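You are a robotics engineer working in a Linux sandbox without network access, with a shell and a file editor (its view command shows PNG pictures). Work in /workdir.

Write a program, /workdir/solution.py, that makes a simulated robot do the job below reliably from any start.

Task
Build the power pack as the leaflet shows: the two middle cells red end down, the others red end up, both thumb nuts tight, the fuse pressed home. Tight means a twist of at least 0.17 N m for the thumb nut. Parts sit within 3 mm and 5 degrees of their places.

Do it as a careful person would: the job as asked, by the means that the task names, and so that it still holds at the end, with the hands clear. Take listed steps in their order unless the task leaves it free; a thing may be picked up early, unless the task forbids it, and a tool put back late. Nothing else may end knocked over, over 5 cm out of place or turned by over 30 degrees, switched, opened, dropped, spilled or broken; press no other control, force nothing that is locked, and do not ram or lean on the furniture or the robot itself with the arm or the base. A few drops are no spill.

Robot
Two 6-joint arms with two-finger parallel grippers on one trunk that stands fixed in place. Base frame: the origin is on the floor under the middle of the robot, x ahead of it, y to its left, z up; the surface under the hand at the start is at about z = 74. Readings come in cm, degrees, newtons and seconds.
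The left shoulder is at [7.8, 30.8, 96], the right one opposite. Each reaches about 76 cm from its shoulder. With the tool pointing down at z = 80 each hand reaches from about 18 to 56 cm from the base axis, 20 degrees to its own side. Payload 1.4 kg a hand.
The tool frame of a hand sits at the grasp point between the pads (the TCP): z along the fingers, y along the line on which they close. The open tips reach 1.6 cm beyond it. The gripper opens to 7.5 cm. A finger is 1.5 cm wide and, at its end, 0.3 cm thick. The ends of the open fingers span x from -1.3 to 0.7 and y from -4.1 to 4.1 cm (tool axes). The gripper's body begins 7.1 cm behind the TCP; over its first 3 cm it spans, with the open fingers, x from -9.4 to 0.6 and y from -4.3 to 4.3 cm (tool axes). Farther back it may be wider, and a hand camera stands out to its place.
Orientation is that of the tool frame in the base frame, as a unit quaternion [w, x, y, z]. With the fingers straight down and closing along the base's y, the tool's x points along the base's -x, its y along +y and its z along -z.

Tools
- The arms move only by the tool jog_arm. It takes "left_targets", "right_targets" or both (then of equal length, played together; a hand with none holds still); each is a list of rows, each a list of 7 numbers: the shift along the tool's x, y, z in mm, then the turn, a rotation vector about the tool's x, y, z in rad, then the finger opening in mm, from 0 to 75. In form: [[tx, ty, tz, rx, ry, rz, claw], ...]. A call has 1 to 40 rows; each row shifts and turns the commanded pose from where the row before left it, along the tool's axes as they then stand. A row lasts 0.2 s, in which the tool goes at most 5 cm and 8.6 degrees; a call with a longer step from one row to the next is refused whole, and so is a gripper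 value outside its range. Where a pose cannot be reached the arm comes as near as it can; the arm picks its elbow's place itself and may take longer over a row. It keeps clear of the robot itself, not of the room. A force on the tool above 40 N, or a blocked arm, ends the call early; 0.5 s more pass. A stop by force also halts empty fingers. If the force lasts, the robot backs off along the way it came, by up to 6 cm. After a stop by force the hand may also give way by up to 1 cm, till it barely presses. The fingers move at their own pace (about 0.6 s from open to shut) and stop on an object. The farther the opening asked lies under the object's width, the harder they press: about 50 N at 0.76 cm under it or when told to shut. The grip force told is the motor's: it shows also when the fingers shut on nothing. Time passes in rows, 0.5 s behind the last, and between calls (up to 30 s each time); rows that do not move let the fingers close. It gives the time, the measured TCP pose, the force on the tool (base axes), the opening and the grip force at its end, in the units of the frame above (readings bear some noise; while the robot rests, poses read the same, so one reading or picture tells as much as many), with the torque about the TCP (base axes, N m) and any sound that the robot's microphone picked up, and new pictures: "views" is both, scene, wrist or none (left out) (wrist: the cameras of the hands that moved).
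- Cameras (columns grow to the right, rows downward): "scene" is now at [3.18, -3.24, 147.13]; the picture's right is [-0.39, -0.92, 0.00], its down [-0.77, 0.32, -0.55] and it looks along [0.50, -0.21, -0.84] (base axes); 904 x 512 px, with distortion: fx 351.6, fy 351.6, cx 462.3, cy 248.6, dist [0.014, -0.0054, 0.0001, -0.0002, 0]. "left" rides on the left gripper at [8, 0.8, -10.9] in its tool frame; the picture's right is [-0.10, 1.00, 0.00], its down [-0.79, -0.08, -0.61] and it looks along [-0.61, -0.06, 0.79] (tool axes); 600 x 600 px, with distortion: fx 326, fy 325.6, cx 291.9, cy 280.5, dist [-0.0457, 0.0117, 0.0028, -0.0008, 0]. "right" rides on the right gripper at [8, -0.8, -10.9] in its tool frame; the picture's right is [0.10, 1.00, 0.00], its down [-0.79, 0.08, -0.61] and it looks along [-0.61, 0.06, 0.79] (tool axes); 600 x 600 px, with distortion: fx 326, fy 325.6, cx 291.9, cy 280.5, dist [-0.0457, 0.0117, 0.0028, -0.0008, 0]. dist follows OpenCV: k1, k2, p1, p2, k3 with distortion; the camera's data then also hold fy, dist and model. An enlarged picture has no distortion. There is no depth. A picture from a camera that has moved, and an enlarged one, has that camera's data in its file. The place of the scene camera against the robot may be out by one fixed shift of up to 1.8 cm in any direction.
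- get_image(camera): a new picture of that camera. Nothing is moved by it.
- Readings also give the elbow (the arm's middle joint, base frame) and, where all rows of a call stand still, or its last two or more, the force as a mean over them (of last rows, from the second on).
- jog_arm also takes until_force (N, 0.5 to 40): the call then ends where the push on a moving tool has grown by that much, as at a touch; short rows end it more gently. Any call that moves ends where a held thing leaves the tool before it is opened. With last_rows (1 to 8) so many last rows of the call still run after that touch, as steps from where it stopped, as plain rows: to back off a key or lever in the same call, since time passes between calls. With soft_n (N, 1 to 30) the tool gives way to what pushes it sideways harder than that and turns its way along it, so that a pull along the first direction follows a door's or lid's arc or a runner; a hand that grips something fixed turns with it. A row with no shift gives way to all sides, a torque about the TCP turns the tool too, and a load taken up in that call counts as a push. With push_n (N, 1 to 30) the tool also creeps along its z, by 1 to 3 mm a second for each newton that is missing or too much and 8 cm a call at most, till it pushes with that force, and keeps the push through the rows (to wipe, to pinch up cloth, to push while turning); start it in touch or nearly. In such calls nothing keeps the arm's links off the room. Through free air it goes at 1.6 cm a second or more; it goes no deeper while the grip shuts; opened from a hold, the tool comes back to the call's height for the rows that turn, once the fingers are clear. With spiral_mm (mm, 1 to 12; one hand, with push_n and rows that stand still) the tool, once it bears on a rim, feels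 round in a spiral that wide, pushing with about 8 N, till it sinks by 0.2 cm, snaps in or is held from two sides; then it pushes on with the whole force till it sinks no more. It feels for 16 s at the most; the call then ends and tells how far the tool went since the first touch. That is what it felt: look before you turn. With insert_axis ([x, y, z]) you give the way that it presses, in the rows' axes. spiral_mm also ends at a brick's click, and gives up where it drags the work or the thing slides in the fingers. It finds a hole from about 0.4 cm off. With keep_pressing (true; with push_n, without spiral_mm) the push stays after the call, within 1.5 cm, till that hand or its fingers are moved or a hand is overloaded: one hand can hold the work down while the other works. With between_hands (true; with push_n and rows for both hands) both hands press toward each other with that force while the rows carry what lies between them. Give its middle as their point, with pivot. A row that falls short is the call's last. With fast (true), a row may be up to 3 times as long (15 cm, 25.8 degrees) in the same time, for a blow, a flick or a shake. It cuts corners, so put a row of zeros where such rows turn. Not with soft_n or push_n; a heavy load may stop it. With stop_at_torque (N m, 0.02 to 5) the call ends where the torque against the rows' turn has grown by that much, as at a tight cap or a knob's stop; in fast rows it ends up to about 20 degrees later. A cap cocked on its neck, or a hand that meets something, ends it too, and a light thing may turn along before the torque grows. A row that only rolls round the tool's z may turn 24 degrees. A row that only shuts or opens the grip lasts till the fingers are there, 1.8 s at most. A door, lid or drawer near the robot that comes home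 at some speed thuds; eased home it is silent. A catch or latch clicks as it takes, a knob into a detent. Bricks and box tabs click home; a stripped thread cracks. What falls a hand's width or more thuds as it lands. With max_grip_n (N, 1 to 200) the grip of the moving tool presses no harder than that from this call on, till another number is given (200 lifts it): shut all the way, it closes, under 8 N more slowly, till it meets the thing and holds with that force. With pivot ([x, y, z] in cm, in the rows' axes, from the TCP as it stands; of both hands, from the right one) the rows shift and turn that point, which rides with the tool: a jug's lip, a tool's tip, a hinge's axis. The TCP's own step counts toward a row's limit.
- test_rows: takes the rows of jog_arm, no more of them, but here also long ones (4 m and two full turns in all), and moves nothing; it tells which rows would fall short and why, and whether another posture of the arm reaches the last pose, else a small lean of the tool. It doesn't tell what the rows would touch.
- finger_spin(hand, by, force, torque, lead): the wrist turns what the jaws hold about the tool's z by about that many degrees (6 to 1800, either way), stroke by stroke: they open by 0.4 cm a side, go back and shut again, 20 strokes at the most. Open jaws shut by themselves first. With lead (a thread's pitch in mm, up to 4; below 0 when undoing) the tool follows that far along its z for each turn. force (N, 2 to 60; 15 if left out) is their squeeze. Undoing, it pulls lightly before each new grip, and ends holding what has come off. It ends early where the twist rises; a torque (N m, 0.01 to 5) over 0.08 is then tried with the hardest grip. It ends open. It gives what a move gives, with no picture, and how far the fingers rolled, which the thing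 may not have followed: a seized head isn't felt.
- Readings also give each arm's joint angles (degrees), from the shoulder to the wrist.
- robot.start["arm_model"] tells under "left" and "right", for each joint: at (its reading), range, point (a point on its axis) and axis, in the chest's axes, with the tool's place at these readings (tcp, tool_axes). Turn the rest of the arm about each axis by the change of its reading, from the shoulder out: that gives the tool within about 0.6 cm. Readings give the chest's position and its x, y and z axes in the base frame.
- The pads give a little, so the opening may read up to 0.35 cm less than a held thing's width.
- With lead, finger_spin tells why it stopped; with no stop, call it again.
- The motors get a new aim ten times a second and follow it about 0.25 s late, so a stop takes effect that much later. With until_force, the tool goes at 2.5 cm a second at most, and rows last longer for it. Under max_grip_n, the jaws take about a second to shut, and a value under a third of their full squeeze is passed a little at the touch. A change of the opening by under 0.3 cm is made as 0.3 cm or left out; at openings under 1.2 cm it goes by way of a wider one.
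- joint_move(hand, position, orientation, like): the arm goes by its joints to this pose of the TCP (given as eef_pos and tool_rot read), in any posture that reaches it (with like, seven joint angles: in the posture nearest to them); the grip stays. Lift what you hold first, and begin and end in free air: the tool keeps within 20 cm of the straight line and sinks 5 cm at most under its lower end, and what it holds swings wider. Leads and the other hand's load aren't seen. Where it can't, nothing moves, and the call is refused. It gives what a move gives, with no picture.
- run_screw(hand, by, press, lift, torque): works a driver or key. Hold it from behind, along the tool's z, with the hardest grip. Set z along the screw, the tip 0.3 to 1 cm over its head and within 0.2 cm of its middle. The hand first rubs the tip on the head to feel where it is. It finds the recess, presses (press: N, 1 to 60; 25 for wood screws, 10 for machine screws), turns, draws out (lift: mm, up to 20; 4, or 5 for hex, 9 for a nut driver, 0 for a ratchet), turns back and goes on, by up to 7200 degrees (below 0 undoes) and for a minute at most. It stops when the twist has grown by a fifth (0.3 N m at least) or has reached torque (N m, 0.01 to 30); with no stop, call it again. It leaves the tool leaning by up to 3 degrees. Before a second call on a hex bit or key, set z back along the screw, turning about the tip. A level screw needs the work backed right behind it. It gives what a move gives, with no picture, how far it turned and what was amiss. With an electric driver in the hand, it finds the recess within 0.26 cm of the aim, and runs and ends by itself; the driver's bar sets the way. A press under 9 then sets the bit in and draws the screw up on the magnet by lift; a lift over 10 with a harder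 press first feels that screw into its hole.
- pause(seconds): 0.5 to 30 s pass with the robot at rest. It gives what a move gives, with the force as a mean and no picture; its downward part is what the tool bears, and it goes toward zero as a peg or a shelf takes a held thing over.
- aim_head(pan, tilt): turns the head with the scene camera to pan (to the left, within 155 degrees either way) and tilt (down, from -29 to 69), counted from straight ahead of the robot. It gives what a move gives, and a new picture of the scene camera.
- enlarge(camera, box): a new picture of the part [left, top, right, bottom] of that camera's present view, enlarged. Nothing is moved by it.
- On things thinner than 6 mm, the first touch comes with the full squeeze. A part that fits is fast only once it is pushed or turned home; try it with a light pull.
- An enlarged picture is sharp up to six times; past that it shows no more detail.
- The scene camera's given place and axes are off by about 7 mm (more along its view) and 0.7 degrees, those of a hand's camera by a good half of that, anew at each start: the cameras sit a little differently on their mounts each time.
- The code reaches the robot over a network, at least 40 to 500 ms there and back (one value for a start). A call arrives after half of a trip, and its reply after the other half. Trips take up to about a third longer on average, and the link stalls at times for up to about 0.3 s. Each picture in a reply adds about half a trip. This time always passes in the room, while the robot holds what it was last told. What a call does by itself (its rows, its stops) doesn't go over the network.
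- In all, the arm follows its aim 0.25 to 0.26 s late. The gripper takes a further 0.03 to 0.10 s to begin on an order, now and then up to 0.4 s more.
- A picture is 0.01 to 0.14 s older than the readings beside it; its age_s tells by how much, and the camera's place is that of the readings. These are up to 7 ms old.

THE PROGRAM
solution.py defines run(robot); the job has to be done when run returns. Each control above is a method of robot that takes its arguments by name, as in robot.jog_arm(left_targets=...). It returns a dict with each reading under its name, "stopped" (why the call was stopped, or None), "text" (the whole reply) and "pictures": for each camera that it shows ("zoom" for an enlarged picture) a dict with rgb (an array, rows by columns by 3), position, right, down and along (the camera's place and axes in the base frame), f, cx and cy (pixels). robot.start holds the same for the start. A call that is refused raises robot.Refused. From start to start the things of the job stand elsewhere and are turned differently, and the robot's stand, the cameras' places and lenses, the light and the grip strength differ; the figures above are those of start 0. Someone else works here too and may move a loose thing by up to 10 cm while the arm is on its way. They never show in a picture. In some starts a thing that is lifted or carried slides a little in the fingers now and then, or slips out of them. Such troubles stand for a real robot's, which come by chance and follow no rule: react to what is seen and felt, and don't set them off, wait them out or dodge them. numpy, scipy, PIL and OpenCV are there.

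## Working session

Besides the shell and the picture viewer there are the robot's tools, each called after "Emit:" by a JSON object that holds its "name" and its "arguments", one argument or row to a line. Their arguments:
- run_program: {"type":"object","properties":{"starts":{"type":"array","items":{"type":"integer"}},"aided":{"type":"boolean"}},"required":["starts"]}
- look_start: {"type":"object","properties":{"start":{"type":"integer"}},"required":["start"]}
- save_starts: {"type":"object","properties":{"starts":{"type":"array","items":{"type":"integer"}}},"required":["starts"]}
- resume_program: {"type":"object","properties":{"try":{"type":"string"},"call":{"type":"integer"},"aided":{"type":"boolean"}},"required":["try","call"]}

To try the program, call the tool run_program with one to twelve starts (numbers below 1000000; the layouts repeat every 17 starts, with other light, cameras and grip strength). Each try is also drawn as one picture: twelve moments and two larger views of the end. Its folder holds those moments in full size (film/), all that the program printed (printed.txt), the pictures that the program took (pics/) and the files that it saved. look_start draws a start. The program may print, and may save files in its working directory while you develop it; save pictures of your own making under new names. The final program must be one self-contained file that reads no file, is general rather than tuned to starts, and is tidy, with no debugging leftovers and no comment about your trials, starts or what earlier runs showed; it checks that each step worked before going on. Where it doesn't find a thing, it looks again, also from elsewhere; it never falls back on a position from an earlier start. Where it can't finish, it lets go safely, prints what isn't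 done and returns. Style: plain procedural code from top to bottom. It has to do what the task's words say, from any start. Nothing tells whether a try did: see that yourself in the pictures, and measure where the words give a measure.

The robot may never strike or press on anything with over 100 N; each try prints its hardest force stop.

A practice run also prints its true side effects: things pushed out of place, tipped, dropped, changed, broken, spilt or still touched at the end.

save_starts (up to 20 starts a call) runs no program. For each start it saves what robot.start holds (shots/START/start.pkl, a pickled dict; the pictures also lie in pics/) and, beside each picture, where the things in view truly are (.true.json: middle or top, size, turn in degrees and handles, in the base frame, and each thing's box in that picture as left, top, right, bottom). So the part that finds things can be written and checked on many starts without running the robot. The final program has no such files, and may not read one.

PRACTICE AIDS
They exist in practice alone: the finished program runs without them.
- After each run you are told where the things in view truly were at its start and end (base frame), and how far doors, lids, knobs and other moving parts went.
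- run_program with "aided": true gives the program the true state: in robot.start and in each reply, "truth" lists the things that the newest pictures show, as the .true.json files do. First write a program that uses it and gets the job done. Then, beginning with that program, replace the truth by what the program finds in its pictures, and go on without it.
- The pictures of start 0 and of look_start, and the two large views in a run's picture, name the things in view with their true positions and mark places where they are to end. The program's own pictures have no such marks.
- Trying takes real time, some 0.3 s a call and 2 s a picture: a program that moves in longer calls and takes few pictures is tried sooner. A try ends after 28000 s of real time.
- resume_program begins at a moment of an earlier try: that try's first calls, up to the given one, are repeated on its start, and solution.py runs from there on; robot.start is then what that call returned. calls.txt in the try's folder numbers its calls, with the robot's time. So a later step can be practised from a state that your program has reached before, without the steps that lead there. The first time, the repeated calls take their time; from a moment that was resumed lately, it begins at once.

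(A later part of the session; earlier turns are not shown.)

View /workdir/runs/034_start6/film.png

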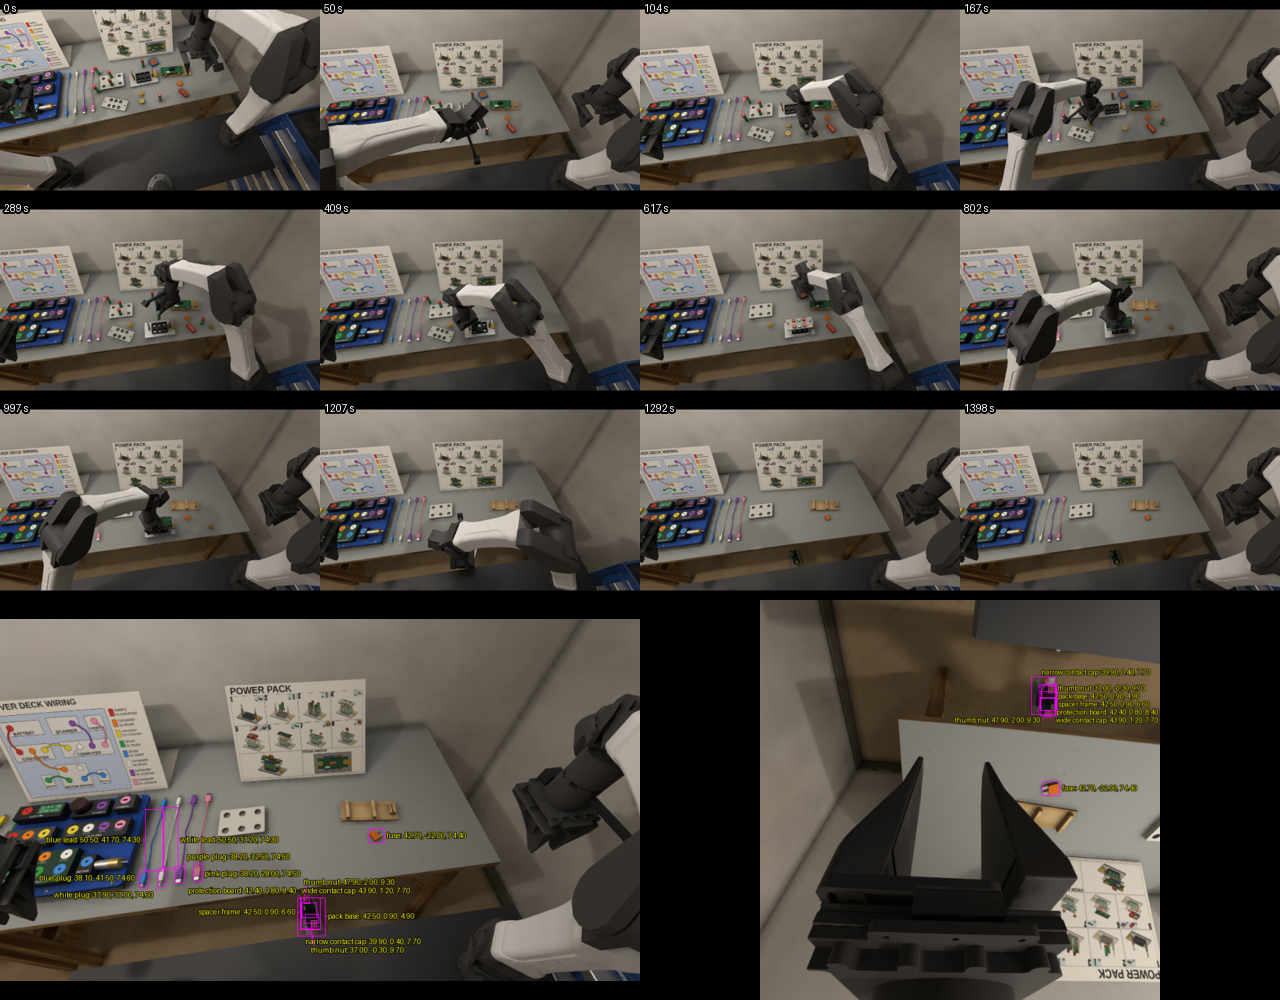

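```bash
cd /workdir/dev; ls; wc -l src/*.py; cat src/k_nut.py
```

```text
a.png
an1.pkl
an1.py
an10.py
an10b.py
an11.py
an12.pkl
an12.py
an13.py
an14.py
an15.py
an16.py
an17.py
an18.py
an19.py
an2.pkl
an2.py
an20.py
an21.py
an22.py
an23.py
an24.py
an25.py
an26.py
an27.py
an3.py
an4.py
an5.py
an6.py
an7.py
an8.py
an9.py
b.png
benches.pkl
build.sh
c.png
dims.py
exp
layouts.py
lg.sh
lib.py
meas.py
mk_benches.py
mont.py
show.py
src
   61 src/a_math.py
  273 src/b_vision.py
   84 src/c_models.py
   70 src/d_kin.py
  209 src/e_arm.py
  143 src/f_calib.py
  240 src/g_scene.py
  262 src/h_plan.py
  200 src/i_hand.py
  172 src/j_build.py
   96 src/k_nut.py
  107 src/l_base.py
  119 src/m_run.py
 2036 total


# ----------------------------------------------------------------------------- screwing a nut down

PITCH, NUT_HOME, TIGHT = 0.1, 8.65, 0.26


def on_nut(nut, turn, height=0.0):
    """The tool's pose on a nut that sits on its rod, turned clockwise by turn."""
    return nut["pose"] @ pose(pointing(-turn), (0, 0, 0.55 + TIP + height))


def stroke_ends(bench, hand, nut):
    """The first and the last turn of the longest stroke that a hand can make round a nut."""
    around, poses = obstacles(bench, pack(bench)), {turn: on_nut(nut, turn) for turn in range(0, 360, 4)}
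    rolls = sorted((inverse(hand, T)[5], turn) for turn, T in poses.items()
                   if min(room(hand, lifted(T, z)) for z in (0, 2.5)) > 5 and gap(hand_at(T, 4), around) > 1)
    rolls = np.reshape(rolls, (-1, 2))
    turns = max(np.split(rolls[:, 1], np.flatnonzero(np.diff(rolls[:, 0]) > 9) + 1), key=len)
    return turns[:1].sum() + np.array([0, 4 * max(len(turns) - 1, 0)])


def swing(arm, nut, turns, heights, **options):
    """Rolls the hand round a nut from one turn to another, through a series of heights.

    With the nut in its grip it goes slowly, so as not to drag the pack about."""
    gripping = arm["claw"] == 0
    n = int(abs(turns[1] - turns[0]) / (7.2 if gripping else 15)) + 3
    pace = np.minimum(1, np.minimum(np.arange(n) + 1, np.arange(n)[::-1] + 0.7) / 2.5)
    path = [inverse(arm["hand"], on_nut(nut, np.interp(s, (0, 1), turns), np.interp(s, np.linspace(0, 1, len(heights)), heights)))
            for s in np.cumsum(pace) / pace.sum()]
    need(all(q is not None for q in path), "the nut is out of the %s arm's reach" % arm["hand"])
    stopped = drive(arm, path, fast=not gripping, free=not gripping, **options)
    need(not stopped, "the hand on the nut was stopped: %s" % stopped)


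def turn_of(arm, nut, ends):
    """How far round a nut the hand stands, counted like the ends of its stroke."""
    R = (inv(on_nut(nut, ends.mean())) @ tool(arm))[:3, :3]
    return ends.mean() + np.degrees(np.arctan2(R[1, 0], R[0, 0]))


def see_nut(bench, arm, nut):
    """Measures the pack's pose and a nut's height on its rod. Gives how far it still has to go down."""
    picture = close_look(bench, arm, [bench["base"], nut], 0.7)
    see_pack(bench, picture, 1.5)
    T, score = fit(picture, NUT, nut["pose"], nut["pose"], (0.02, 0.02, 0.5, 0.5, 0.5, 0.5),
                   in_sight(picture, nut["pose"], 2, company(bench, [nut])))
    need(score > 0.4, "the nut is not seen on its rod")
    nut.update(seat=lifted(nut["seat"], T[2, 3] - nut["pose"][2, 3]), pose=lifted(nut["pose"], T[2, 3] - nut["pose"][2, 3]))
    return nut["seat"][2, 3] - NUT_HOME


def wring(arm, nut, ends):
    """Turns a nut step by step to the end of the stroke, or till it is tight. Gives the twist that it has come to.

    The hand bears down all the while, or the whole pack would turn along."""
    turn, twists = ends[0], [0.0]
    while turn < ends[1] and np.mean(twists[-2:]) < TIGHT and sum(twist > 0.14 for twist in twists) < 9 and arm["width"] > 1.9:
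        last, turn = turn, min(turn + (20 if twists[-1] < 0.06 else 9 if twists[-1] < 0.14 else 4), ends[1])
        swing(arm, nut, (last, turn), (0,), press=min(6 + 40 * max(twists), 14))
        twists.append(arm["reply"][arm["hand"] + "_ft_torque"][2])
    drive(arm, [arm["q"]], free=False)
    return float(np.mean(twists[-2:]))


def tighten(bench, step):
    """Runs the last nut down its rod in long strokes, and tightens it in short steps."""
    nut = max((thing for thing in mounted(bench) if thing["kind"] == "nut"), key=lambda t: t["seat"][0, 3] * step["seat"][0, 3])
    arm = max(bench["arms"], key=lambda a: np.ptp(stroke_ends(bench, a["hand"], nut)) - np.linalg.norm(tool(a) - nut["pose"]))
    ends, snug = stroke_ends(bench, arm["hand"], nut), False
    need(np.ptp(ends) > 50, "no hand has room to turn the nut")
    arm["claw"] = 3.9
    travel(bench, arm, on_nut(nut, ends[0], 2.5))
    for _ in range(int(3600 / np.ptp(ends)) + 4):
        left = see_nut(bench, arm, nut)
        ends = stroke_ends(bench, arm["hand"], nut)
        for _ in range(2):
            if np.linalg.norm(difference(tool(arm), on_nut(nut, ends[0]))[:3]) > 0.27:
                swing(arm, nut, (turn_of(arm, nut, ends), ends[0]), (max(tool(arm)[2, 3] - on_nut(nut, 0)[2, 3], 0.6), 0.5, 0))
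        set_fingers(arm, 0)
        need(arm["width"] > 1.9, "the fingers did not shut on the nut")
        if snug or left < 0.11:
            if wring(arm, nut, ends) > TIGHT - 0.04:
                break
        else:
            swing(arm, nut, (ends[0], min(ends[1], ends[0] + 360 * (left - 0.07) / PITCH)), (0,), press=6)
            snug = arm["reply"][arm["hand"] + "_ft_torque"][2] > 0.13
            drive(arm, [arm["q"]], 0, free=False)
        arm["claw"] = 3.9
        swing(arm, nut, (turn_of(arm, nut, ends), ends[0]), (0.2, 0.5, 0.5, 0.5, 0.5, 0))
    else:
        raise Trouble("the nut does not get tight")
    set_fingers(arm, 3.9)
    glide(arm, lifted(tool(arm), 2.5), 7)
    need(see_nut(bench, arm, nut) < 0.25, "the nut has jammed before it is down")
```

```bash
cd /workdir/dev; cat src/a_math.py src/e_arm.py
```

```text
import functools
import itertools

import numpy as np
import cv2
from scipy.optimize import least_squares
from scipy.spatial import ConvexHull
from scipy.spatial.transform import Rotation

UP = np.array([0.0, 0.0, 1.0])
TABLE = 74.0


# ----------------------------------------------------------------------------- poses (cm, degrees)

def rot(v):
    return cv2.Rodrigues(np.array(v, float).reshape(3, 1))[0]


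def rotvec(R):
    return Rotation.from_matrix(R).as_rotvec()


def rx(degrees):
    c, s = np.cos(np.radians(degrees)), np.sin(np.radians(degrees))
    return np.array([[1, 0, 0], [0, c, -s], [0, s, c]])


def ry(degrees):
    c, s = np.cos(np.radians(degrees)), np.sin(np.radians(degrees))
    return np.array([[c, 0, s], [0, 1, 0], [-s, 0, c]])


def rz(degrees):
    c, s = np.cos(np.radians(degrees)), np.sin(np.radians(degrees))
    return np.array([[c, -s, 0], [s, c, 0], [0, 0, 1]])


def pose(R=None, p=(0, 0, 0)):
    T = np.eye(4)
    if R is not None:
        T[:3, :3] = R
    T[:3, 3] = p
    return T


def inv(T):
    return pose(T[:3, :3].T, -T[:3, :3].T @ T[:3, 3])


def rigid(T):
    """A pose freed of rounding errors."""
    return pose(rot(rotvec(T[:3, :3])), T[:3, 3])


def move_points(T, points):
    return np.asarray(points, float) @ T[:3, :3].T + T[:3, 3]


def unit(v):
    return v / np.maximum(np.linalg.norm(v, axis=-1, keepdims=True), 1e-9)


# ----------------------------------------------------------------------------- driving the arms
# The joints lag behind their aim by a band of friction. Every move leads each joint by that band,
# and ends by taking the lead away, so that the arm does not creep on.

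BAND = np.array([0.35, 0.72, 0.72, 0.62, 0.68, 0.62])
LAG = np.array([0.05, 0.1, 0.08, 0.17, 0.17, 0.17])
STIFFNESS = np.array([1.4, 1.4, 1.4, 0.175, 0.175, 0.12])
ROW_TIME = 0.2


class Trouble(Exception):
    """A step did not go as planned."""


def need(fact, trouble):
    if not fact:
        raise Trouble(trouble)


def make_arm(robot, hand):
    """An arm's state: its true joint angles q, its aim in the readings' terms, how far it sags, and what it holds."""
    read, lens = inverse(hand, read_pose(robot.start, hand)), robot.start["pictures"][hand]
    mount = inv(read_pose(robot.start, hand)) @ camera_frame(lens)
    return dict(robot=robot, hand=hand, q=read, aim=read, offset=OFFSET[hand], band=BAND.copy(), sag=np.zeros(6),
                lens=lens, mount=mount, given_mount=mount, claw=7.5, claw_told=7.5, width=robot.start[hand + "_grip_width"], held=None)


def tool(arm):
    return forward(arm["hand"], arm["q"])


def take_reply(arm, reply):
    read = inverse(arm["hand"], read_pose(reply, arm["hand"]))
    if read is None:
        read = np.array(reply[arm["hand"] + "_joint angles"])[[0, 1, 3, 4, 5, 6]] - (0, 0, 0, 0, 90, 0)
        read[[0, 4, 5]] *= -SIDE[arm["hand"]]
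    arm.update(q=read + arm["offset"], width=reply[arm["hand"] + "_grip_width"], reply=reply)


def send(arm, aims, **options):
    """Sends a series of joint aims as rows, after one for the fingers if they are to move. Gives why the arm stopped early, or None."""
    hand, rows, ends, last = arm["hand"], [], [], arm["aim"]
    stride = 3 if options.get("fast") else 1
    for aim in [last] * (arm["claw"] != arm["claw_told"]) + list(aims):
        d = difference(forward(hand, last), forward(hand, aim))
        n = int(max(np.linalg.norm(d[:3]) / 4.8, np.degrees(np.linalg.norm(d[3:])) / 8.3) / stride) + 1
        for k in range(n):
            d = difference(*(forward(hand, last + (aim - last) * j / n) for j in (k, k + 1)))
            rows.append([*(10 * d[:3]).tolist(), *d[3:].tolist(), 10 * float(arm["claw"])])
        ends += between(last, aim, n)
        last = aim
    for first in range(0, len(rows), 40):
        arm.update(aim=ends[first:first + 40][-1], claw_told=arm["claw"])
        reply = arm["robot"].jog_arm(**{hand + "_targets": rows[first:first + 40]}, views="none", **options)
        take_reply(arm, reply)
        if reply["stopped"]:
            take_reply(arm, arm["robot"].pause(seconds=0.8))
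            arm["aim"] = arm["q"] - arm["offset"] - arm["sag"]
            return reply["stopped"]
    return None


def drive(arm, path, wait=2, free=True, press=0.0, **options):
    """Follows joint angles, one set to a row, bearing straight down with press newtons.

    In free air, the miss at the end is learnt from."""
    path = np.r_[[arm["q"]], path]
    load = -press * np.degrees(jacobian(arm["hand"], path[-1])[2]) / 100 / STIFFNESS
    speed = np.gradient(np.r_[path, path[-1:]], axis=0)[:-1] / ROW_TIME
    speed[[0, -1]] = 0
    way, run, aims = np.zeros(6), np.zeros(6), []
    for k, q in enumerate(path):
        step = path[min(k + 1, len(path) - 1)] - path[max(k - 1, 0)]
        turned = (abs(step) > 0.04) & (np.sign(step) != way)
        way = np.where(turned, np.sign(step), way)
        run = np.where(turned, 0, run) + abs(q - path[max(k - 1, 0)])
        band = arm["band"] + (0, 0.95 * max(np.sin(np.radians(q[1])), 0), 0, 0, 0, 0)
        aims.append(q + way * band + LAG * speed[k])
    stopped = send(arm, np.array(aims + aims[-1:] * wait + [path[-1]]) + load - arm["offset"] - arm["sag"], **options)
    if free and not stopped:
        lost = arm["q"] - path[-1]
        arm["aim"] = arm["aim"] + np.where(abs(lost) > 4, lost, 0)
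        miss = np.where(run > 0.7, arm["q"] - path[-1], 0).clip(-0.8, 0.8)
        arm["sag"] = np.clip(arm["sag"] + 0.6 * miss, -3, 3)
        arm["band"] = np.clip(arm["band"] - 0.1 * way * miss, 0.6 * BAND, 1.6 * BAND)
    return stopped


def between(a, b, n=None):
    """Joint angles on the way from a to b, without a."""
    n = n or int(abs(b - a).max() / 3) + 1
    return [a + (b - a) * k / n for k in range(1, n + 1)]


def straight(hand, A, B):
    """Joint angles along a straight line between two tool poses, or None where it leaves the arm's reach."""
    d = difference(A, B)
    n = int(max(np.linalg.norm(d[:3]), np.degrees(np.linalg.norm(d[3:])) / 3)) + 1
    path = [inverse(hand, nudge(A, d * k / n)) for k in range(1, n + 1)]
    return None if any(q is None for q in path) else path


def paced(arm, path, speed):
    """One set of joint angles to a row along a path, easing in and out of speed (cm/s)."""
    path = np.r_[[arm["q"]], path]
    poses = [forward(arm["hand"], q) for q in path]
    steps = np.array([difference(A, B) for A, B in zip(poses, poses[1:])])
    rows = np.max([np.linalg.norm(steps[:, :3], axis=1) / (speed * ROW_TIME),
                   np.degrees(np.linalg.norm(steps[:, 3:], axis=1)) / min(7.2, 0.7 * speed),
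                   abs(np.diff(path, axis=0)).max(1) / 9], axis=0)
    done = np.r_[0, np.cumsum(rows + 1e-6)]
    n = int(done[-1] + 2.6)
    pace = np.minimum(1, np.minimum(np.arange(n) + 1.2, np.arange(n)[::-1] + 0.7) / 2.2)
    return np.array([np.interp(np.cumsum(pace) / pace.sum() * done[-1], done, joint) for joint in path.T]).T


def set_fingers(arm, opening):
    arm["claw"] = float(np.clip(opening, 0, 7.5))
    send(arm, [arm["aim"]])


def steering(arm, goal):
    """The changes of the turret, shoulder, wrist and roll that take the held part to the place and heading of goal.

    Also gives the part's shift for a degree of each joint."""
    T, J, used = tool(arm) @ arm["hold"], jacobian(arm["hand"], arm["q"]), [0, 1, 3, 5]
    shift = J[:3] + np.cross(np.radians(J[3:].T), T[:3, 3] - tool(arm)[:3, 3]).T
    miss = np.r_[goal[:3, 3] - T[:3, 3], np.degrees(rotvec(goal[:3, :3] @ T[:3, :3].T))[2]]
    change = np.zeros(6)
    change[used] = np.linalg.solve(np.r_[shift, J[5:]][:, used], miss)
    return change, shift


def trim(arm, goal, span, within):
    """Sets the joints so that lowering the shoulder alone takes the held part, out to span, to the pose goal.

    Joints stick when they are moved by a little, so those that are off back away and come in afresh.
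    Tells whether any had to."""
    change, shift = steering(arm, goal)
    sideways = np.linalg.norm(shift - np.outer(shift[:, 1], shift[2] / shift[2, 1]), axis=0)
    off = abs(change) * (sideways + (0, 0, 0, 0, 0, np.radians(span))) > within
    if off.any():
        there = arm["q"] + off * change
        away = there + off * (0.9, 0, 0, np.copysign(1.7, shift[2, 3]), 0, 1.4)
        drive(arm, between(arm["q"], away, 2) + [away] + between(away, there, 4))
    return off.any()


def dip(arm, goal, depth):
    """Lowers the shoulder alone, until the held part is by depth below the pose goal."""
    change, shift = steering(arm, goal)
    drive(arm, between(arm["q"], arm["q"] + (0, change[1] - depth / shift[2, 1], 0, 0, 0, 0), 4), free=False)


def hover(arm, T, height):
    """Goes to where the shoulder alone lowers the tool by height to T. The turret has play, so it comes from one side."""
    q = inverse(arm["hand"], T)
    need(q is not None, "a place is out of the %s arm's reach" % arm["hand"])
    q[1] += height / jacobian(arm["hand"], q)[2, 1]
    away = q + (0.9, -1.2, 0, 0, 0, 0)
    drive(arm, [*paced(arm, between(arm["q"], away), 6), *between(away, q, 4)])


# ----------------------------------------------------------------------------- room for the hands

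def body_of(solids):
    """Solids gathered for distance tests."""
    points, planes = [], []
    for s in solids:
        edges = s["edges"][:, :3]
        points.append(move_points(s["frame"], edges[::1 + len(edges) // 110]))
        planes.append(s["planes"] * (1, 1, 1, -1) @ inv(s["frame"]))
    sizes = np.array([len(p) for p in planes])
    return dict(points=np.concatenate(points), planes=np.concatenate(planes), starts=np.cumsum(sizes) - sizes)


def outside(body, points):
    """How far the nearest of the points lies outside a body; a little less than that by its corners."""
    if not len(points):
        return np.inf
    heights = body["planes"][:, :3] @ points.T + body["planes"][:, 3:]
    return float(np.maximum.reduceat(heights, body["starts"]).min())


@functools.lru_cache(200)
def hand_solids(opening):
    return fingers(opening) + PALM + WRIST


@functools.lru_cache(200)
def hand_body(opening):
    return body_of(hand_solids(opening))


def moved(body, T):
    points = move_points(T, body["points"])
    return dict(body, points=points, planes=body["planes"] @ inv(T), low=points.min(0), high=points.max(0))


def gap(body, obstacles, enough=3.0):
    """The room between a body and other bodies, counted no further than enough."""
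    for other in obstacles:
        if enough > 0 and (other["low"] < body["high"] + enough).all() and (other["high"] > body["low"] - enough).all():
            for a, b in ((body, other), (other, body)):
                near = ((b["points"] > a["low"] - enough) & (b["points"] < a["high"] + enough)).all(1)
                enough = min(enough, outside(a, b["points"][near]))
    return enough
```

```bash
cd /workdir/dev; cat src/b_vision.py src/c_models.py src/d_kin.py
```

```text
# ----------------------------------------------------------------------------- shapes

def outline_box(hx, hy, r=0.0, at=(0, 0)):
    """Corners of a rectangle with rounded corners, counter-clockwise."""
    points = []
    for k, (sx, sy) in enumerate(((1, 1), (-1, 1), (-1, -1), (1, -1))):
        for a in np.linspace(0, np.pi / 2, 5 if r else 1) + k * np.pi / 2:
            points.append((at[0] + sx * (hx - r) + r * np.cos(a), at[1] + sy * (hy - r) + r * np.sin(a)))
    return np.array(points)


def outline_disc(r, at=(0, 0), n=28, phase=0.0):
    a = phase + np.arange(n) * 2 * np.pi / n
    return np.c_[np.cos(a), np.sin(a)] * r * (1.004 if n > 12 else 1) + at


def prism(outline, z0, z1, colour, holes=(), bevel=0.0, step=0.2):
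    """An upright convex solid with round through holes: its planes and sample points on its edges."""
    side = np.roll(outline, -1, 0) - outline
    length = np.linalg.norm(side, axis=1)
    along = np.c_[side / length[:, None], np.zeros(len(side))]
    normal = np.c_[along[:, 1], -along[:, 0], along[:, 2]]
    planes = np.r_[np.c_[normal, (normal[:, :2] * outline).sum(1)], [(0, 0, 1, z1), (0, 0, -1, -z0)]]
    edges = []
    for k in range(len(outline)):
        n = max(1, round(length[k] / step))
        for t in (np.arange(n) + 0.5) / n:
            for z, cap in ((z0, -UP), (z1, UP)):
                point = np.r_[outline[k] + t * side[k], z] - bevel * (normal[k] + cap)
                edges.append(np.r_[point, along[k], normal[k], cap, bevel])
        n = round((z1 - z0) / step)
        for t in (np.arange(n) + 0.5) / max(n, 1):
            edges.append(np.r_[outline[k], z0 + t * (z1 - z0), UP, normal[k], normal[k - 1], 0])
    for x, y, r in holes:
        for a in np.arange(0, 2 * np.pi, 2 * np.pi / max(12, round(2 * np.pi * r / step))):
            out = np.array([np.cos(a), np.sin(a), 0])
            edges.append(np.r_[np.r_[x, y, z1] + r * out, np.cross(UP, out), UP, -UP - 1e-3 * out, 0])
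    middle = np.r_[outline.mean(0), (z0 + z1) / 2]
    corners = np.r_[np.c_[outline, np.full(len(outline), z0)], np.c_[outline, np.full(len(outline), z1)]]
    return dict(planes=planes, edges=np.array(edges), colour=colour, holes=holes, z=(z0, z1), frame=np.eye(4),
                corners=corners, middle=middle, radius=np.linalg.norm(corners - middle, axis=1).max())


def hull(corners, colour="none", step=0.6):
    """A convex solid by its corners. Without a colour it only hides things and takes up room."""
    corners = np.array(corners, float)
    mesh = ConvexHull(corners)
    edges = []
    for face, others in enumerate(mesh.neighbors):
        for k, other in enumerate(others):
            n1, n2 = mesh.equations[[face, other], :3]
            a, b = corners[sorted(np.delete(mesh.simplices[face], k))]
            n = round(np.linalg.norm(b - a) / step) if face < other and n1 @ n2 < 0.9999 else 0
            edges += [np.r_[a + (b - a) * (i + 0.5) / n, unit(b - a), n1, n2, 0] for i in range(n)]
    planes = np.unique(mesh.equations.round(6), axis=0) * (1, 1, 1, -1)
    middle = corners.mean(0)
    return dict(planes=planes, edges=np.reshape(edges, (-1, 13)), colour=colour, holes=(), frame=np.eye(4),
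                corners=corners, middle=middle, radius=np.linalg.norm(corners - middle, axis=1).max())


def placed(shape, T):
    return [dict(s, frame=T @ s["frame"]) for s in shape]


def cast(shape, rays):
    """For unit rays from the origin: the distance to the first solid that each meets, and its index."""
    near, which = np.full(len(rays), np.inf), np.full(len(rays), -1)
    for k, s in enumerate(shape):
        back = inv(s["frame"])
        eye, d = back[:3, 3], rays @ back[:3, :3].T
        to = s["middle"] - eye
        ids = np.flatnonzero(to @ to - (d @ to) ** 2 < s["radius"] ** 2)
        if not len(ids):
            continue
        d = d[ids]
        slope = d @ s["planes"][:, :3].T
        t = (s["planes"][:, 3] - s["planes"][:, :3] @ eye) / np.where(abs(slope) < 1e-9, 1e-9, slope)
        t_in, t_out = np.where(slope < 0, t, -np.inf).max(1), np.where(slope >= 0, t, np.inf).min(1)
        hit = (t_in < t_out) & (t_in > 0)
        for x, y, r in s["holes"]:
            a, b = (eye[:2] + d[:, :2] * u[:, None] - (x, y) for u in (t_in, t_out))
            inside = np.hypot(*a.T) < r
            hit &= ~(inside & (np.hypot(*b.T) < r))
            t_in = np.where(inside, t_out - 1e-3, t_in)
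        hit &= t_in < near[ids]
        near[ids[hit]], which[ids[hit]] = t_in[hit], k
    return near, which


def contour(shape, T, others=()):
    """The visible outline of a shape at pose T in the camera's frame, among other solids in that frame.

    Gives points and outward directions in the shape's frame, and the colour on either side."""
    own = placed(shape, T)
    points, outward, owner = [], [], []
    for k, s in enumerate(own):
        e, R = s["edges"], s["frame"][:3, :3]
        if not len(e) or s["colour"] == "none":
            continue
        p = move_points(s["frame"], e[:, :3])
        n1, n2 = e[:, 6:9] @ R.T, e[:, 9:12] @ R.T
        keep = (n1 * p).sum(1) * (n2 * p).sum(1) < 0
        out = unit(np.cross(e[keep, 3:6] @ R.T, p[keep]))
        out *= np.sign((out * (n1 + n2)[keep]).sum(1))[:, None]
        points.append(p[keep] + out * e[keep, 12:13])
        outward.append(out)
        owner.append(np.full(keep.sum(), k))
    p, out, owner = np.concatenate(points), np.concatenate(outward), np.concatenate(owner)
    scene = own + list(others)
    colours = np.array([COLOURS.index(s["colour"]) for s in scene] + [0])
    depth = np.linalg.norm(p, axis=1)
    _, inner = cast(scene, unit(p - 0.05 * out))
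    beyond, outer = cast(scene, unit(p + 0.1 * out))
    keep = (inner == owner) & (beyond > depth - 0.3) & (p[:, 2] > 1)
    rim = outer == owner
    keep &= np.where(rim, colours[owner] != COLOURS.index("black"), colours[outer] != colours[owner])
    return move_points(inv(T), p[keep]), out[keep] @ T[:3, :3], colours[owner][keep], colours[outer][keep]


# ----------------------------------------------------------------------------- pictures

COLOURS = ["none", "black", "white", "grey", "red", "orange", "brass", "green", "blue", "wood"]
HUES = {"red": (2, 15, 0.26), "orange": (33, 15, 0.2), "brass": (62, 24, 0.12), "green": (148, 35, 0.11),
        "blue": (-122, 35, 0.12), "wood": (46, 22, 0.08)}


def tint(rgb):
    """Red less green and green less blue, whatever the brightness."""
    return -np.diff(rgb, axis=-1) / (rgb.sum(-1, keepdims=True) + 20)


def likeness(rgb):
    """How much each pixel looks like each of COLOURS, from 0 to 1. Greys are told apart by contrast alone."""
    total, (u, v) = rgb.sum(-1) + 20, np.moveaxis(tint(rgb), -1, 0)
    strength, hue = np.hypot(u, v), np.degrees(np.arctan2(v, u))
    plain = np.clip((0.2 - strength) / 0.1, 0, 1)
    maps = [np.ones_like(total), np.clip((330 - total) / 120, 0, 1) * np.maximum(plain, total < 90), plain, plain]
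    for name in COLOURS[4:]:
        middle, width, full = HUES[name]
        off = abs((hue - middle + 180) % 360 - 180)
        maps.append(np.clip(2 - off / width * 1.3, 0, 1) * np.clip(1.5 * strength / full - 0.5, 0, 1))
    brass = COLOURS.index("brass")
    maps[brass] = np.maximum(maps[brass], np.clip((rgb[..., :2].min(-1) - 215) / 25, 0, 1))
    return np.stack(maps, -1).astype(np.float32)


def project(picture, p):
    return p[..., :2] / np.maximum(p[..., 2:], 0.1) * picture["f"] + (picture["cx"], picture["cy"])


def sample(image, uv):
    """Bilinear samples of an image at an array of pixel places of shape (rows, columns, 2)."""
    return cv2.remap(image, uv.astype(np.float32), None, cv2.INTER_LINEAR, borderMode=cv2.BORDER_REPLICATE)


def step_match(inside, outside, colour, behind):
    """How well pairs of colours across an edge agree with the expected ones, from 0 to 1."""
    a, b = likeness(inside), likeness(outside)
    pick = lambda maps, c: np.take_along_axis(maps, np.broadcast_to(c[..., None], maps.shape[:-1] + (1,)), -1)[..., 0]
    brighter = np.log((inside.sum(-1) + 20) / (outside.sum(-1) + 20))
    change = np.linalg.norm(inside - outside, axis=-1) / (inside.sum(-1) + outside.sum(-1) + 40)
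    hue_step = np.maximum(1.3 * (1 - pick(b, colour)), np.linalg.norm(tint(inside) - tint(outside), axis=-1) / 0.07 - 0.6)
    contrast = np.select([colour == 1, colour == 2, (colour == 3) | (colour == behind)],
                         [-brighter / 0.45, brighter / 0.18, change / 0.06], hue_step)
    contrast = np.where((colour <= 3) & (behind > 3), np.maximum(contrast, pick(b, behind) - pick(a, behind)), contrast)
    return pick(a, colour) * np.clip(contrast, 0, 1) * np.where(behind > 3, 0.4 + 0.6 * pick(b, behind), 1)


def edge_candidates(picture, uv, normal, colour, behind, reach):
    """Along each normal: the offsets in pixels of the three steps that fit best, and their merits."""
    gap = picture["gap"]
    s = np.arange(-reach - gap - 1, reach + gap + 2)
    profile = sample(picture["image"], uv[:, None] + s[None, :, None] * normal[:, None])
    slope = np.linalg.norm(profile[:, 2:] - profile[:, :-2], axis=-1)[:, gap - 1:len(s) - gap - 1]
    before, here, after = slope[:, :-2], slope[:, 1:-1], slope[:, 2:]
    inside, outside = profile[:, 1:-2 * gap - 1], profile[:, 2 * gap + 1:-1]
    merit = step_match(inside, outside, colour[:, None], behind[:, None])
    merit *= (here >= before) & (here > after)
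    merit *= np.clip(here / (0.25 * np.linalg.norm(inside - outside, axis=-1) + 4), 0, 1) ** 2
    offset = s[gap + 1:-gap - 1] + 0.5 * (after - before) / np.maximum(2 * here - before - after, 1e-3)
    best = np.argsort(-merit, 1)[:, :3]
    return np.take_along_axis(offset, best, 1), np.take_along_axis(merit, best, 1)


def in_picture(picture, uv, margin=3):
    h, w = picture["image"].shape[:2]
    return (uv[..., 0] > margin) & (uv[..., 1] > margin) & (uv[..., 0] < w - margin) & (uv[..., 1] < h - margin)


def nudge(T, d):
    return T @ pose(rot(d[3:]), d[:3])


def difference(A, B):
    """The nudge that takes A to B."""
    D = inv(A) @ B
    return np.r_[D[:3, 3], rotvec(D[:3, :3])]


def refine(picture, shape, T, prior, spread, others=(), reach=0.5):
    """Fits a shape's pose in the camera's frame to the edges in a picture.

    The pose is expected at prior, give or take spread (cm and degrees, in the shape's own axes).
    Gives the pose, the share of the outline that was found, and the number of outline points."""
    stiffness = np.diag(1 / np.r_[spread[:3], np.radians(spread[3:])] ** 2)
    scale = picture["f"] / np.linalg.norm(T[:3, 3])
    fine = max(0.8, 0.025 * scale)
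    for span in (max(reach * scale, 4), max(0.4 * reach * scale, 4), 3 * fine + 1):
        points, out, colour, behind = contour(shape, T, others)
        p = move_points(T, points)
        uv = project(picture, p)
        keep = in_picture(picture, uv)
        if keep.sum() < 12:
            return T, 0.0, int(keep.sum())
        points, uv = points[keep], uv[keep]
        normal = unit(project(picture, p[keep] + 0.01 * out[keep] @ T[:3, :3].T) - uv)
        offset, merit = edge_candidates(picture, uv, normal, colour[keep], behind[keep], int(np.ceil(span)))
        for sigma in np.geomspace(max(span / 2, fine), max(span / 6, fine), 6):
            p = move_points(T, points)
            miss = offset - ((project(picture, p) - uv) * normal).sum(1)[:, None]
            weight = merit * np.exp(-0.5 * (miss / sigma) ** 2)
            found = weight.max(1)
            weight /= weight.sum(1, keepdims=True) + 0.15
            g = picture["f"] / p[:, 2:] * np.c_[normal, -(normal * p[:, :2]).sum(1) / p[:, 2]] @ T[:3, :3]
            J = np.c_[g, np.cross(points, g)]
            trust = 0.5 / sigma ** 2
            H = trust * J.T @ (J * weight.sum(1)[:, None]) + stiffness
            T = nudge(T, np.linalg.solve(H, trust * J.T @ (weight * miss).sum(1) + stiffness @ difference(T, prior)))
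    return T, float(np.minimum(found / 0.5, 1).mean()), len(points)


def search(picture, shape, starts, shifts, others=(), slack=0.2, keep=3):
    """Slides a shape's outline over a picture. starts are poses and shifts are vectors, in the camera's frame.

    Gives the best few poses that differ from each other, each with its score."""
    blur = 0.35 * slack * picture["f"] / np.linalg.norm(starts[0][:3, 3])
    image = cv2.GaussianBlur(picture["image"], (0, 0), max(blur, 0.5))
    results = []
    for T in starts:
        points, out, colour, behind = contour(shape, T, [s for s in others if s["colour"] != "none"])
        if len(points) < 12:
            continue
        ids = np.linspace(0, len(points) - 1, min(len(points), 110)).astype(int)
        p, out = move_points(T, points[ids]), out[ids] @ T[:3, :3].T
        inner, outer = (project(picture, shifts[:, None] + p + side * slack * out) for side in (-1, 1))
        match = step_match(sample(image, inner), sample(image, outer), colour[ids][None], behind[ids][None])
        seen = in_picture(picture, inner)
        if "covered" in picture:
            seen &= sample(picture["covered"], inner) < 0.5
        score = (match * seen).sum(1) / np.maximum(seen.sum(1), 0.6 * len(ids))
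        results += [(float(score[k]), pose(p=shifts[k]) @ T) for k in np.argsort(-score)[:keep * 4]]
    best = []
    for score, T in sorted(results, key=lambda r: -r[0]):
        apart = [difference(T, B) for _, B in best]
        if len(best) < keep and all(np.linalg.norm(d[:3]) > 4 * slack or np.linalg.norm(d[3:]) > 0.3 for d in apart):
            best.append((score, T))
    return best


def camera_frame(picture):
    return rigid(pose(np.array([picture["right"], picture["down"], picture["along"]]).T, picture["position"]))


def prepare(picture):
    """Readies a picture without distortion for fitting."""
    rgb = picture["rgb"].astype(np.float32)
    small = rgb[::6, ::6].reshape(-1, 3)
    grey = small[(np.ptp(small, axis=1) < 0.25 * small.max(1)) & (small.min(1) > 60) & (small.max(1) < 235)]
    cast_of = np.median(grey / grey.mean(1, keepdims=True), 0) if len(grey) > 200 else np.ones(3)
    return dict(image=cv2.GaussianBlur(rgb / cast_of.astype(np.float32), (0, 0), 0.8), gap=3,
                frame=camera_frame(picture), f=picture["f"], cx=picture["cx"], cy=picture["cy"])


# ----------------------------------------------------------------------------- the parts
# Each part's frame sits in the middle of its underside, with z up and x along the pack.

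COLUMN, ROW, POST = 2.7, 1.7, 5.61
SOCKETS = [(i * COLUMN, j * ROW) for i in (0, -1, 1) for j in (1, -1)]
POSTS = [(-POST, 0), (POST, 0)]


def decal(outline, z, colour, step=0.2):
    return prism(outline, z, z + 0.01, colour, step=step)


def white_plate(outline, height, holes):
    """Only the top of a white plate stands out from the table; its sides are in shade."""
    return [prism(outline, 0, height - 0.02, "none", holes), prism(outline, height - 0.02, height, "white", holes)]


BASE = [prism(outline_box(8.15, 4.43), 0, 1.1, "none"), decal(outline_box(8.13, 4.41), 1.11, "white", 0.3),
        prism(outline_box(4.29, 3.08, 0.37), 1.12, 2.55, "black", [(x, y, 1.0) for x, y in SOCKETS]),
        prism(outline_box(0.77, 1.27, 0.15, (7.41, 0)), 1.12, 2.31, "brass", bevel=0.12)]
BASE += [decal(outline_disc(0.62, at), 1.2, "white") for at in SOCKETS]
BASE += [prism(outline_disc(0.647, at, 6, np.pi / 6), 1.12, 6.25, "brass") for at in POSTS]
BASE += [prism(outline_disc(0.29, at, 16), 6.25, 9.9, "grey", bevel=0.08) for at in POSTS]
BASE += [decal(outline_box(*arm, at=(x, -3.8)), 1.12, "red") for x in (-COLUMN, COLUMN)
         for arm in ((0.415, 0.108), (0.108, 0.415))]
CELL = [prism(outline_disc(0.92), 0, 5.25, "green", bevel=0.05),
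        prism(outline_disc(0.92), 5.25, 6.5, "red", bevel=0.05),
        decal(outline_disc(0.415), 6.5, "grey"), decal(outline_disc(0.73), -0.01, "grey")]
FRAME = white_plate(outline_box(6.61, 2.97, 0.42), 0.8, [(*at, 0.965) for at in SOCKETS] + [(*at, 0.345) for at in POSTS])
WIDE = [prism(outline_box(2.6, 2.95, 0.5), 0, 1.2, "blue", bevel=0.03), decal(outline_box(2.01, 2.26), 1.2, "orange")]
NARROW = [prism(outline_box(1.25, 2.95, 0.5), 0, 1.2, "red", bevel=0.03), decal(outline_box(0.66, 2.26), 1.2, "orange")]
BOARD = [prism(outline_box(6.6, 2.49), 1.3, 1.6, "green", [(x, y, 0.378) for x, y in POSTS]),
         prism(outline_box(1.69, 0.585), 1.6, 2.87, "black"),
         prism(outline_box(1.085, 0.435, at=(-2.51, -1.86)), 1.6, 2.39, "white")]
BOARD += [prism(outline_box(0.4, 0.45, at=(x, 1.66)), 1.6, 1.82, "black") for x in (-0.6, 0.6, 1.8, 3.0)]
BOARD += [prism(outline_disc(0.6, at, 8), 0, 1.3, "none", [(*at, 0.378)]) for at in POSTS]
NUT = [prism(outline_disc(1.19), 0.43, 1.4, "brass", [(0, 0, 0.32)], step=0.15),
       prism(outline_disc(0.6, n=8), 0, 0.43, "none")]
FUSE = [prism(outline_box(1.44, 0.45, 0.1), 1.19, 3.3, "orange", bevel=0.08, step=0.15)]
FUSE += [prism(outline_box(0.41, 0.03, at=(x, 0)), 0, 1.19, "grey", step=0.15) for x in (-0.83, 0.83)]
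HOLDER = white_plate(outline_box(6.6, 4.6, 0.5), 1.6, [(x, y, 1.0) for x in (-4.6, 0, 4.6) for y in (-2.7, 2.7)])
REST = [prism(outline_box(8.75, 3.5), 0, 0.5, "wood", step=0.4),
        prism(outline_box(0.48, 3.2, at=(-6.6, 0)), 0.5, 1.6, "wood", step=0.4),
        prism(outline_box(0.48, 3.2, at=(1.4, 0)), 0.5, 1.6, "wood", step=0.4),
        prism(outline_box(0.9, 1.8, at=(6.85, 0)), 0.5, 2.1, "wood", step=0.4)]
LEAFLET = placed([prism(outline_box(15.1, 21.1, at=(15.1, 0)), -0.1, 0, "white", step=0.8)], pose(ry(-60)))
LEAFLET += [hull([(x, y, z) for x, z in ((0.4, 0), (15.5, 26), (24, 26), (24, 0)) for y in (-21, 21)], step=1.5)]


# ----------------------------------------------------------------------------- the hand

TIP = 1.5
FINGER = [(TIP, -0.45, 0.65, 0.27), (-1.2, -2.7, 0.68, 0.72), (-5.0, -6.0, 0.7, 2.6), (-7.1, -8.8, 0.7, 3.2)]


def block(xs, ys, zs):
    return hull([(x, y, z) for x in xs for y in ys for z in zs])


def fingers(opening, pad=0.0):
    """The fingers in the tool's frame, grown by pad."""
    return [hull([(x, side * (opening / 2 + y), z + pad * (z > 0)) for z, x0, x1, thick in levels
                  for x in (x0 - pad, x1 + pad) for y in (-pad, thick + pad)])
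            for side in (-1, 1) for levels in zip(FINGER, FINGER[1:])]


def fingertips():
    """The faces that make the outline of the wide open fingers, as the hand's camera sees it."""
    solids = []
    for side in (-1, 1):
        inner = ((0.65, 1.4), (-0.41, 1.4), (-1.61, 0.1), (-4.23, -3.9), (0.65, -3.9))
        solids.append(hull([(x, side * y, z) for x, z in inner for y in (3.765, 3.785)], "black", 0.08))
        for edge in (((1.4, 0.25), (-0.94, 0.67), (-3.9, 0.67)), ((0.06, 0.1), (-3.9, 1.88))):
            solids.append(hull([(x, side * (3.765 + y), z) for z, thick in edge for y in (0.01, thick)
                                for x in (0.62, 0.64)], "black", 0.08))
    return [dict(s, edges=s["edges"][s["edges"][:, 2] > -2.9]) for s in solids]


PALM = [block((-9.8, 1.2), (-5.2, 5.2), (-6.2, -10.2))]
WRIST = [block((6.3, 10), (-2.7, 2.7), (-9.2, -13.4)), block((-1, 8), (-1.5, 1.5), (-10, -14)),
         block((-8.4, -0.4), (-4, 4), (-10, -17)), block((-9.9, 1.1), (-5.5, 5.5), (-14, -28))]
ROBOT_PLATE = [block((-10, 15.5), (-48, 48), (85, 89))]


# ----------------------------------------------------------------------------- the arms' geometry
# Joint angles are counted as on the right arm, with the wrist's sideways joint from its middle.
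# The true angles are the readings plus OFFSET, which is found by calibration.

SIDE = {"left": 1, "right": -1}
OTHER = {"left": "right", "right": "left"}
LOW = np.array([-120, -60, 24, -86, -84, -115.0])
HIGH = np.array([120, 112, 171, 86, 84, 115.0])
OFFSET = {hand: np.zeros(6) for hand in SIDE}
AXES = (2, 1, 1, 1, 0, 2)


def link_frames(hand, q):
    """The frames of the six joints and of the tool."""
    steps = [pose(rz(q[0]), (6, 30 * SIDE[hand], 96)), pose(ry(q[1]), (2, 0, 0)), pose(ry(q[2]), (0, 0, 26.4)),
             pose(ry(q[3]), (-6, 0, 24.5)), pose(rx(q[4]), (0, 0, 7.4)), pose(rz(q[5])), pose(p=(4.4, 0, 16.625))]
    frames = [steps[0]]
    for step in steps[1:]:
        frames.append(frames[-1] @ step)
    return frames


def forward(hand, q):
    return link_frames(hand, q)[-1]


def jacobian(hand, q):
    """The tool's shift (cm) and turn (degrees) in base axes for a degree of each joint."""
    frames = link_frames(hand, q)
    axes = np.array([F[:3, a] for F, a in zip(frames, AXES)])
    arms = frames[-1][:3, 3] - np.array([F[:3, 3] for F in frames[:6]])
    return np.r_[np.radians(np.cross(axes, arms).T), axes.T]


def inverse(hand, T):
    """The joint angles for a tool pose, or None where it is too far."""
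    wrist = T[:3, 3] - T[:3, :3] @ (4.4, 0, 16.625) - (6, 30 * SIDE[hand], 96)
    q1 = np.degrees(np.arctan2(wrist[1], wrist[0]))
    M = rz(-q1) @ T[:3, :3]
    pitch = np.degrees(np.arctan2(M[0, 2], M[2, 2])) % 360
    q5 = np.degrees(np.arcsin(np.clip(-M[1, 2], -1, 1)))
    N = (ry(pitch) @ rx(q5)).T @ M
    out = np.hypot(wrist[0], wrist[1]) - 2 - 7.4 * np.sin(np.radians(pitch))
    up = wrist[2] - 7.4 * np.cos(np.radians(pitch))
    forearm = np.hypot(24.5, 6)
    c = (out ** 2 + up ** 2 - 26.4 ** 2 - forearm ** 2) / (2 * 26.4 * forearm)
    if abs(c) > 1:
        return None
    bend = np.arccos(c)
    q2 = np.degrees(np.arctan2(out, up) - np.arctan2(forearm * np.sin(bend), 26.4 + forearm * c))
    q3 = np.degrees(bend + np.arctan2(6, 24.5))
    return np.array([q1, q2, q3, pitch - q2 - q3, q5, np.degrees(np.arctan2(N[1, 0], N[0, 0]))])


def room(hand, T):
    """How many degrees the joints keep from their limits at a tool pose; negative where it is out of reach."""
    q = inverse(hand, T)
    return -90.0 if q is None else float(np.minimum(q - OFFSET[hand] - LOW, HIGH + OFFSET[hand] - q).min())


def pointing(yaw, lean=0.0):
    """The tool pointing down with its camera toward -x, its tip leaning away from the camera, then turned by yaw."""
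    return rz(yaw) @ ry(180 - lean)


def read_pose(reply, hand):
    w, x, y, z = reply[hand + "_tool_rot"]
    return pose(Rotation.from_quat([x, y, z, w]).as_matrix(), reply[hand + "_eef_pos"])
```

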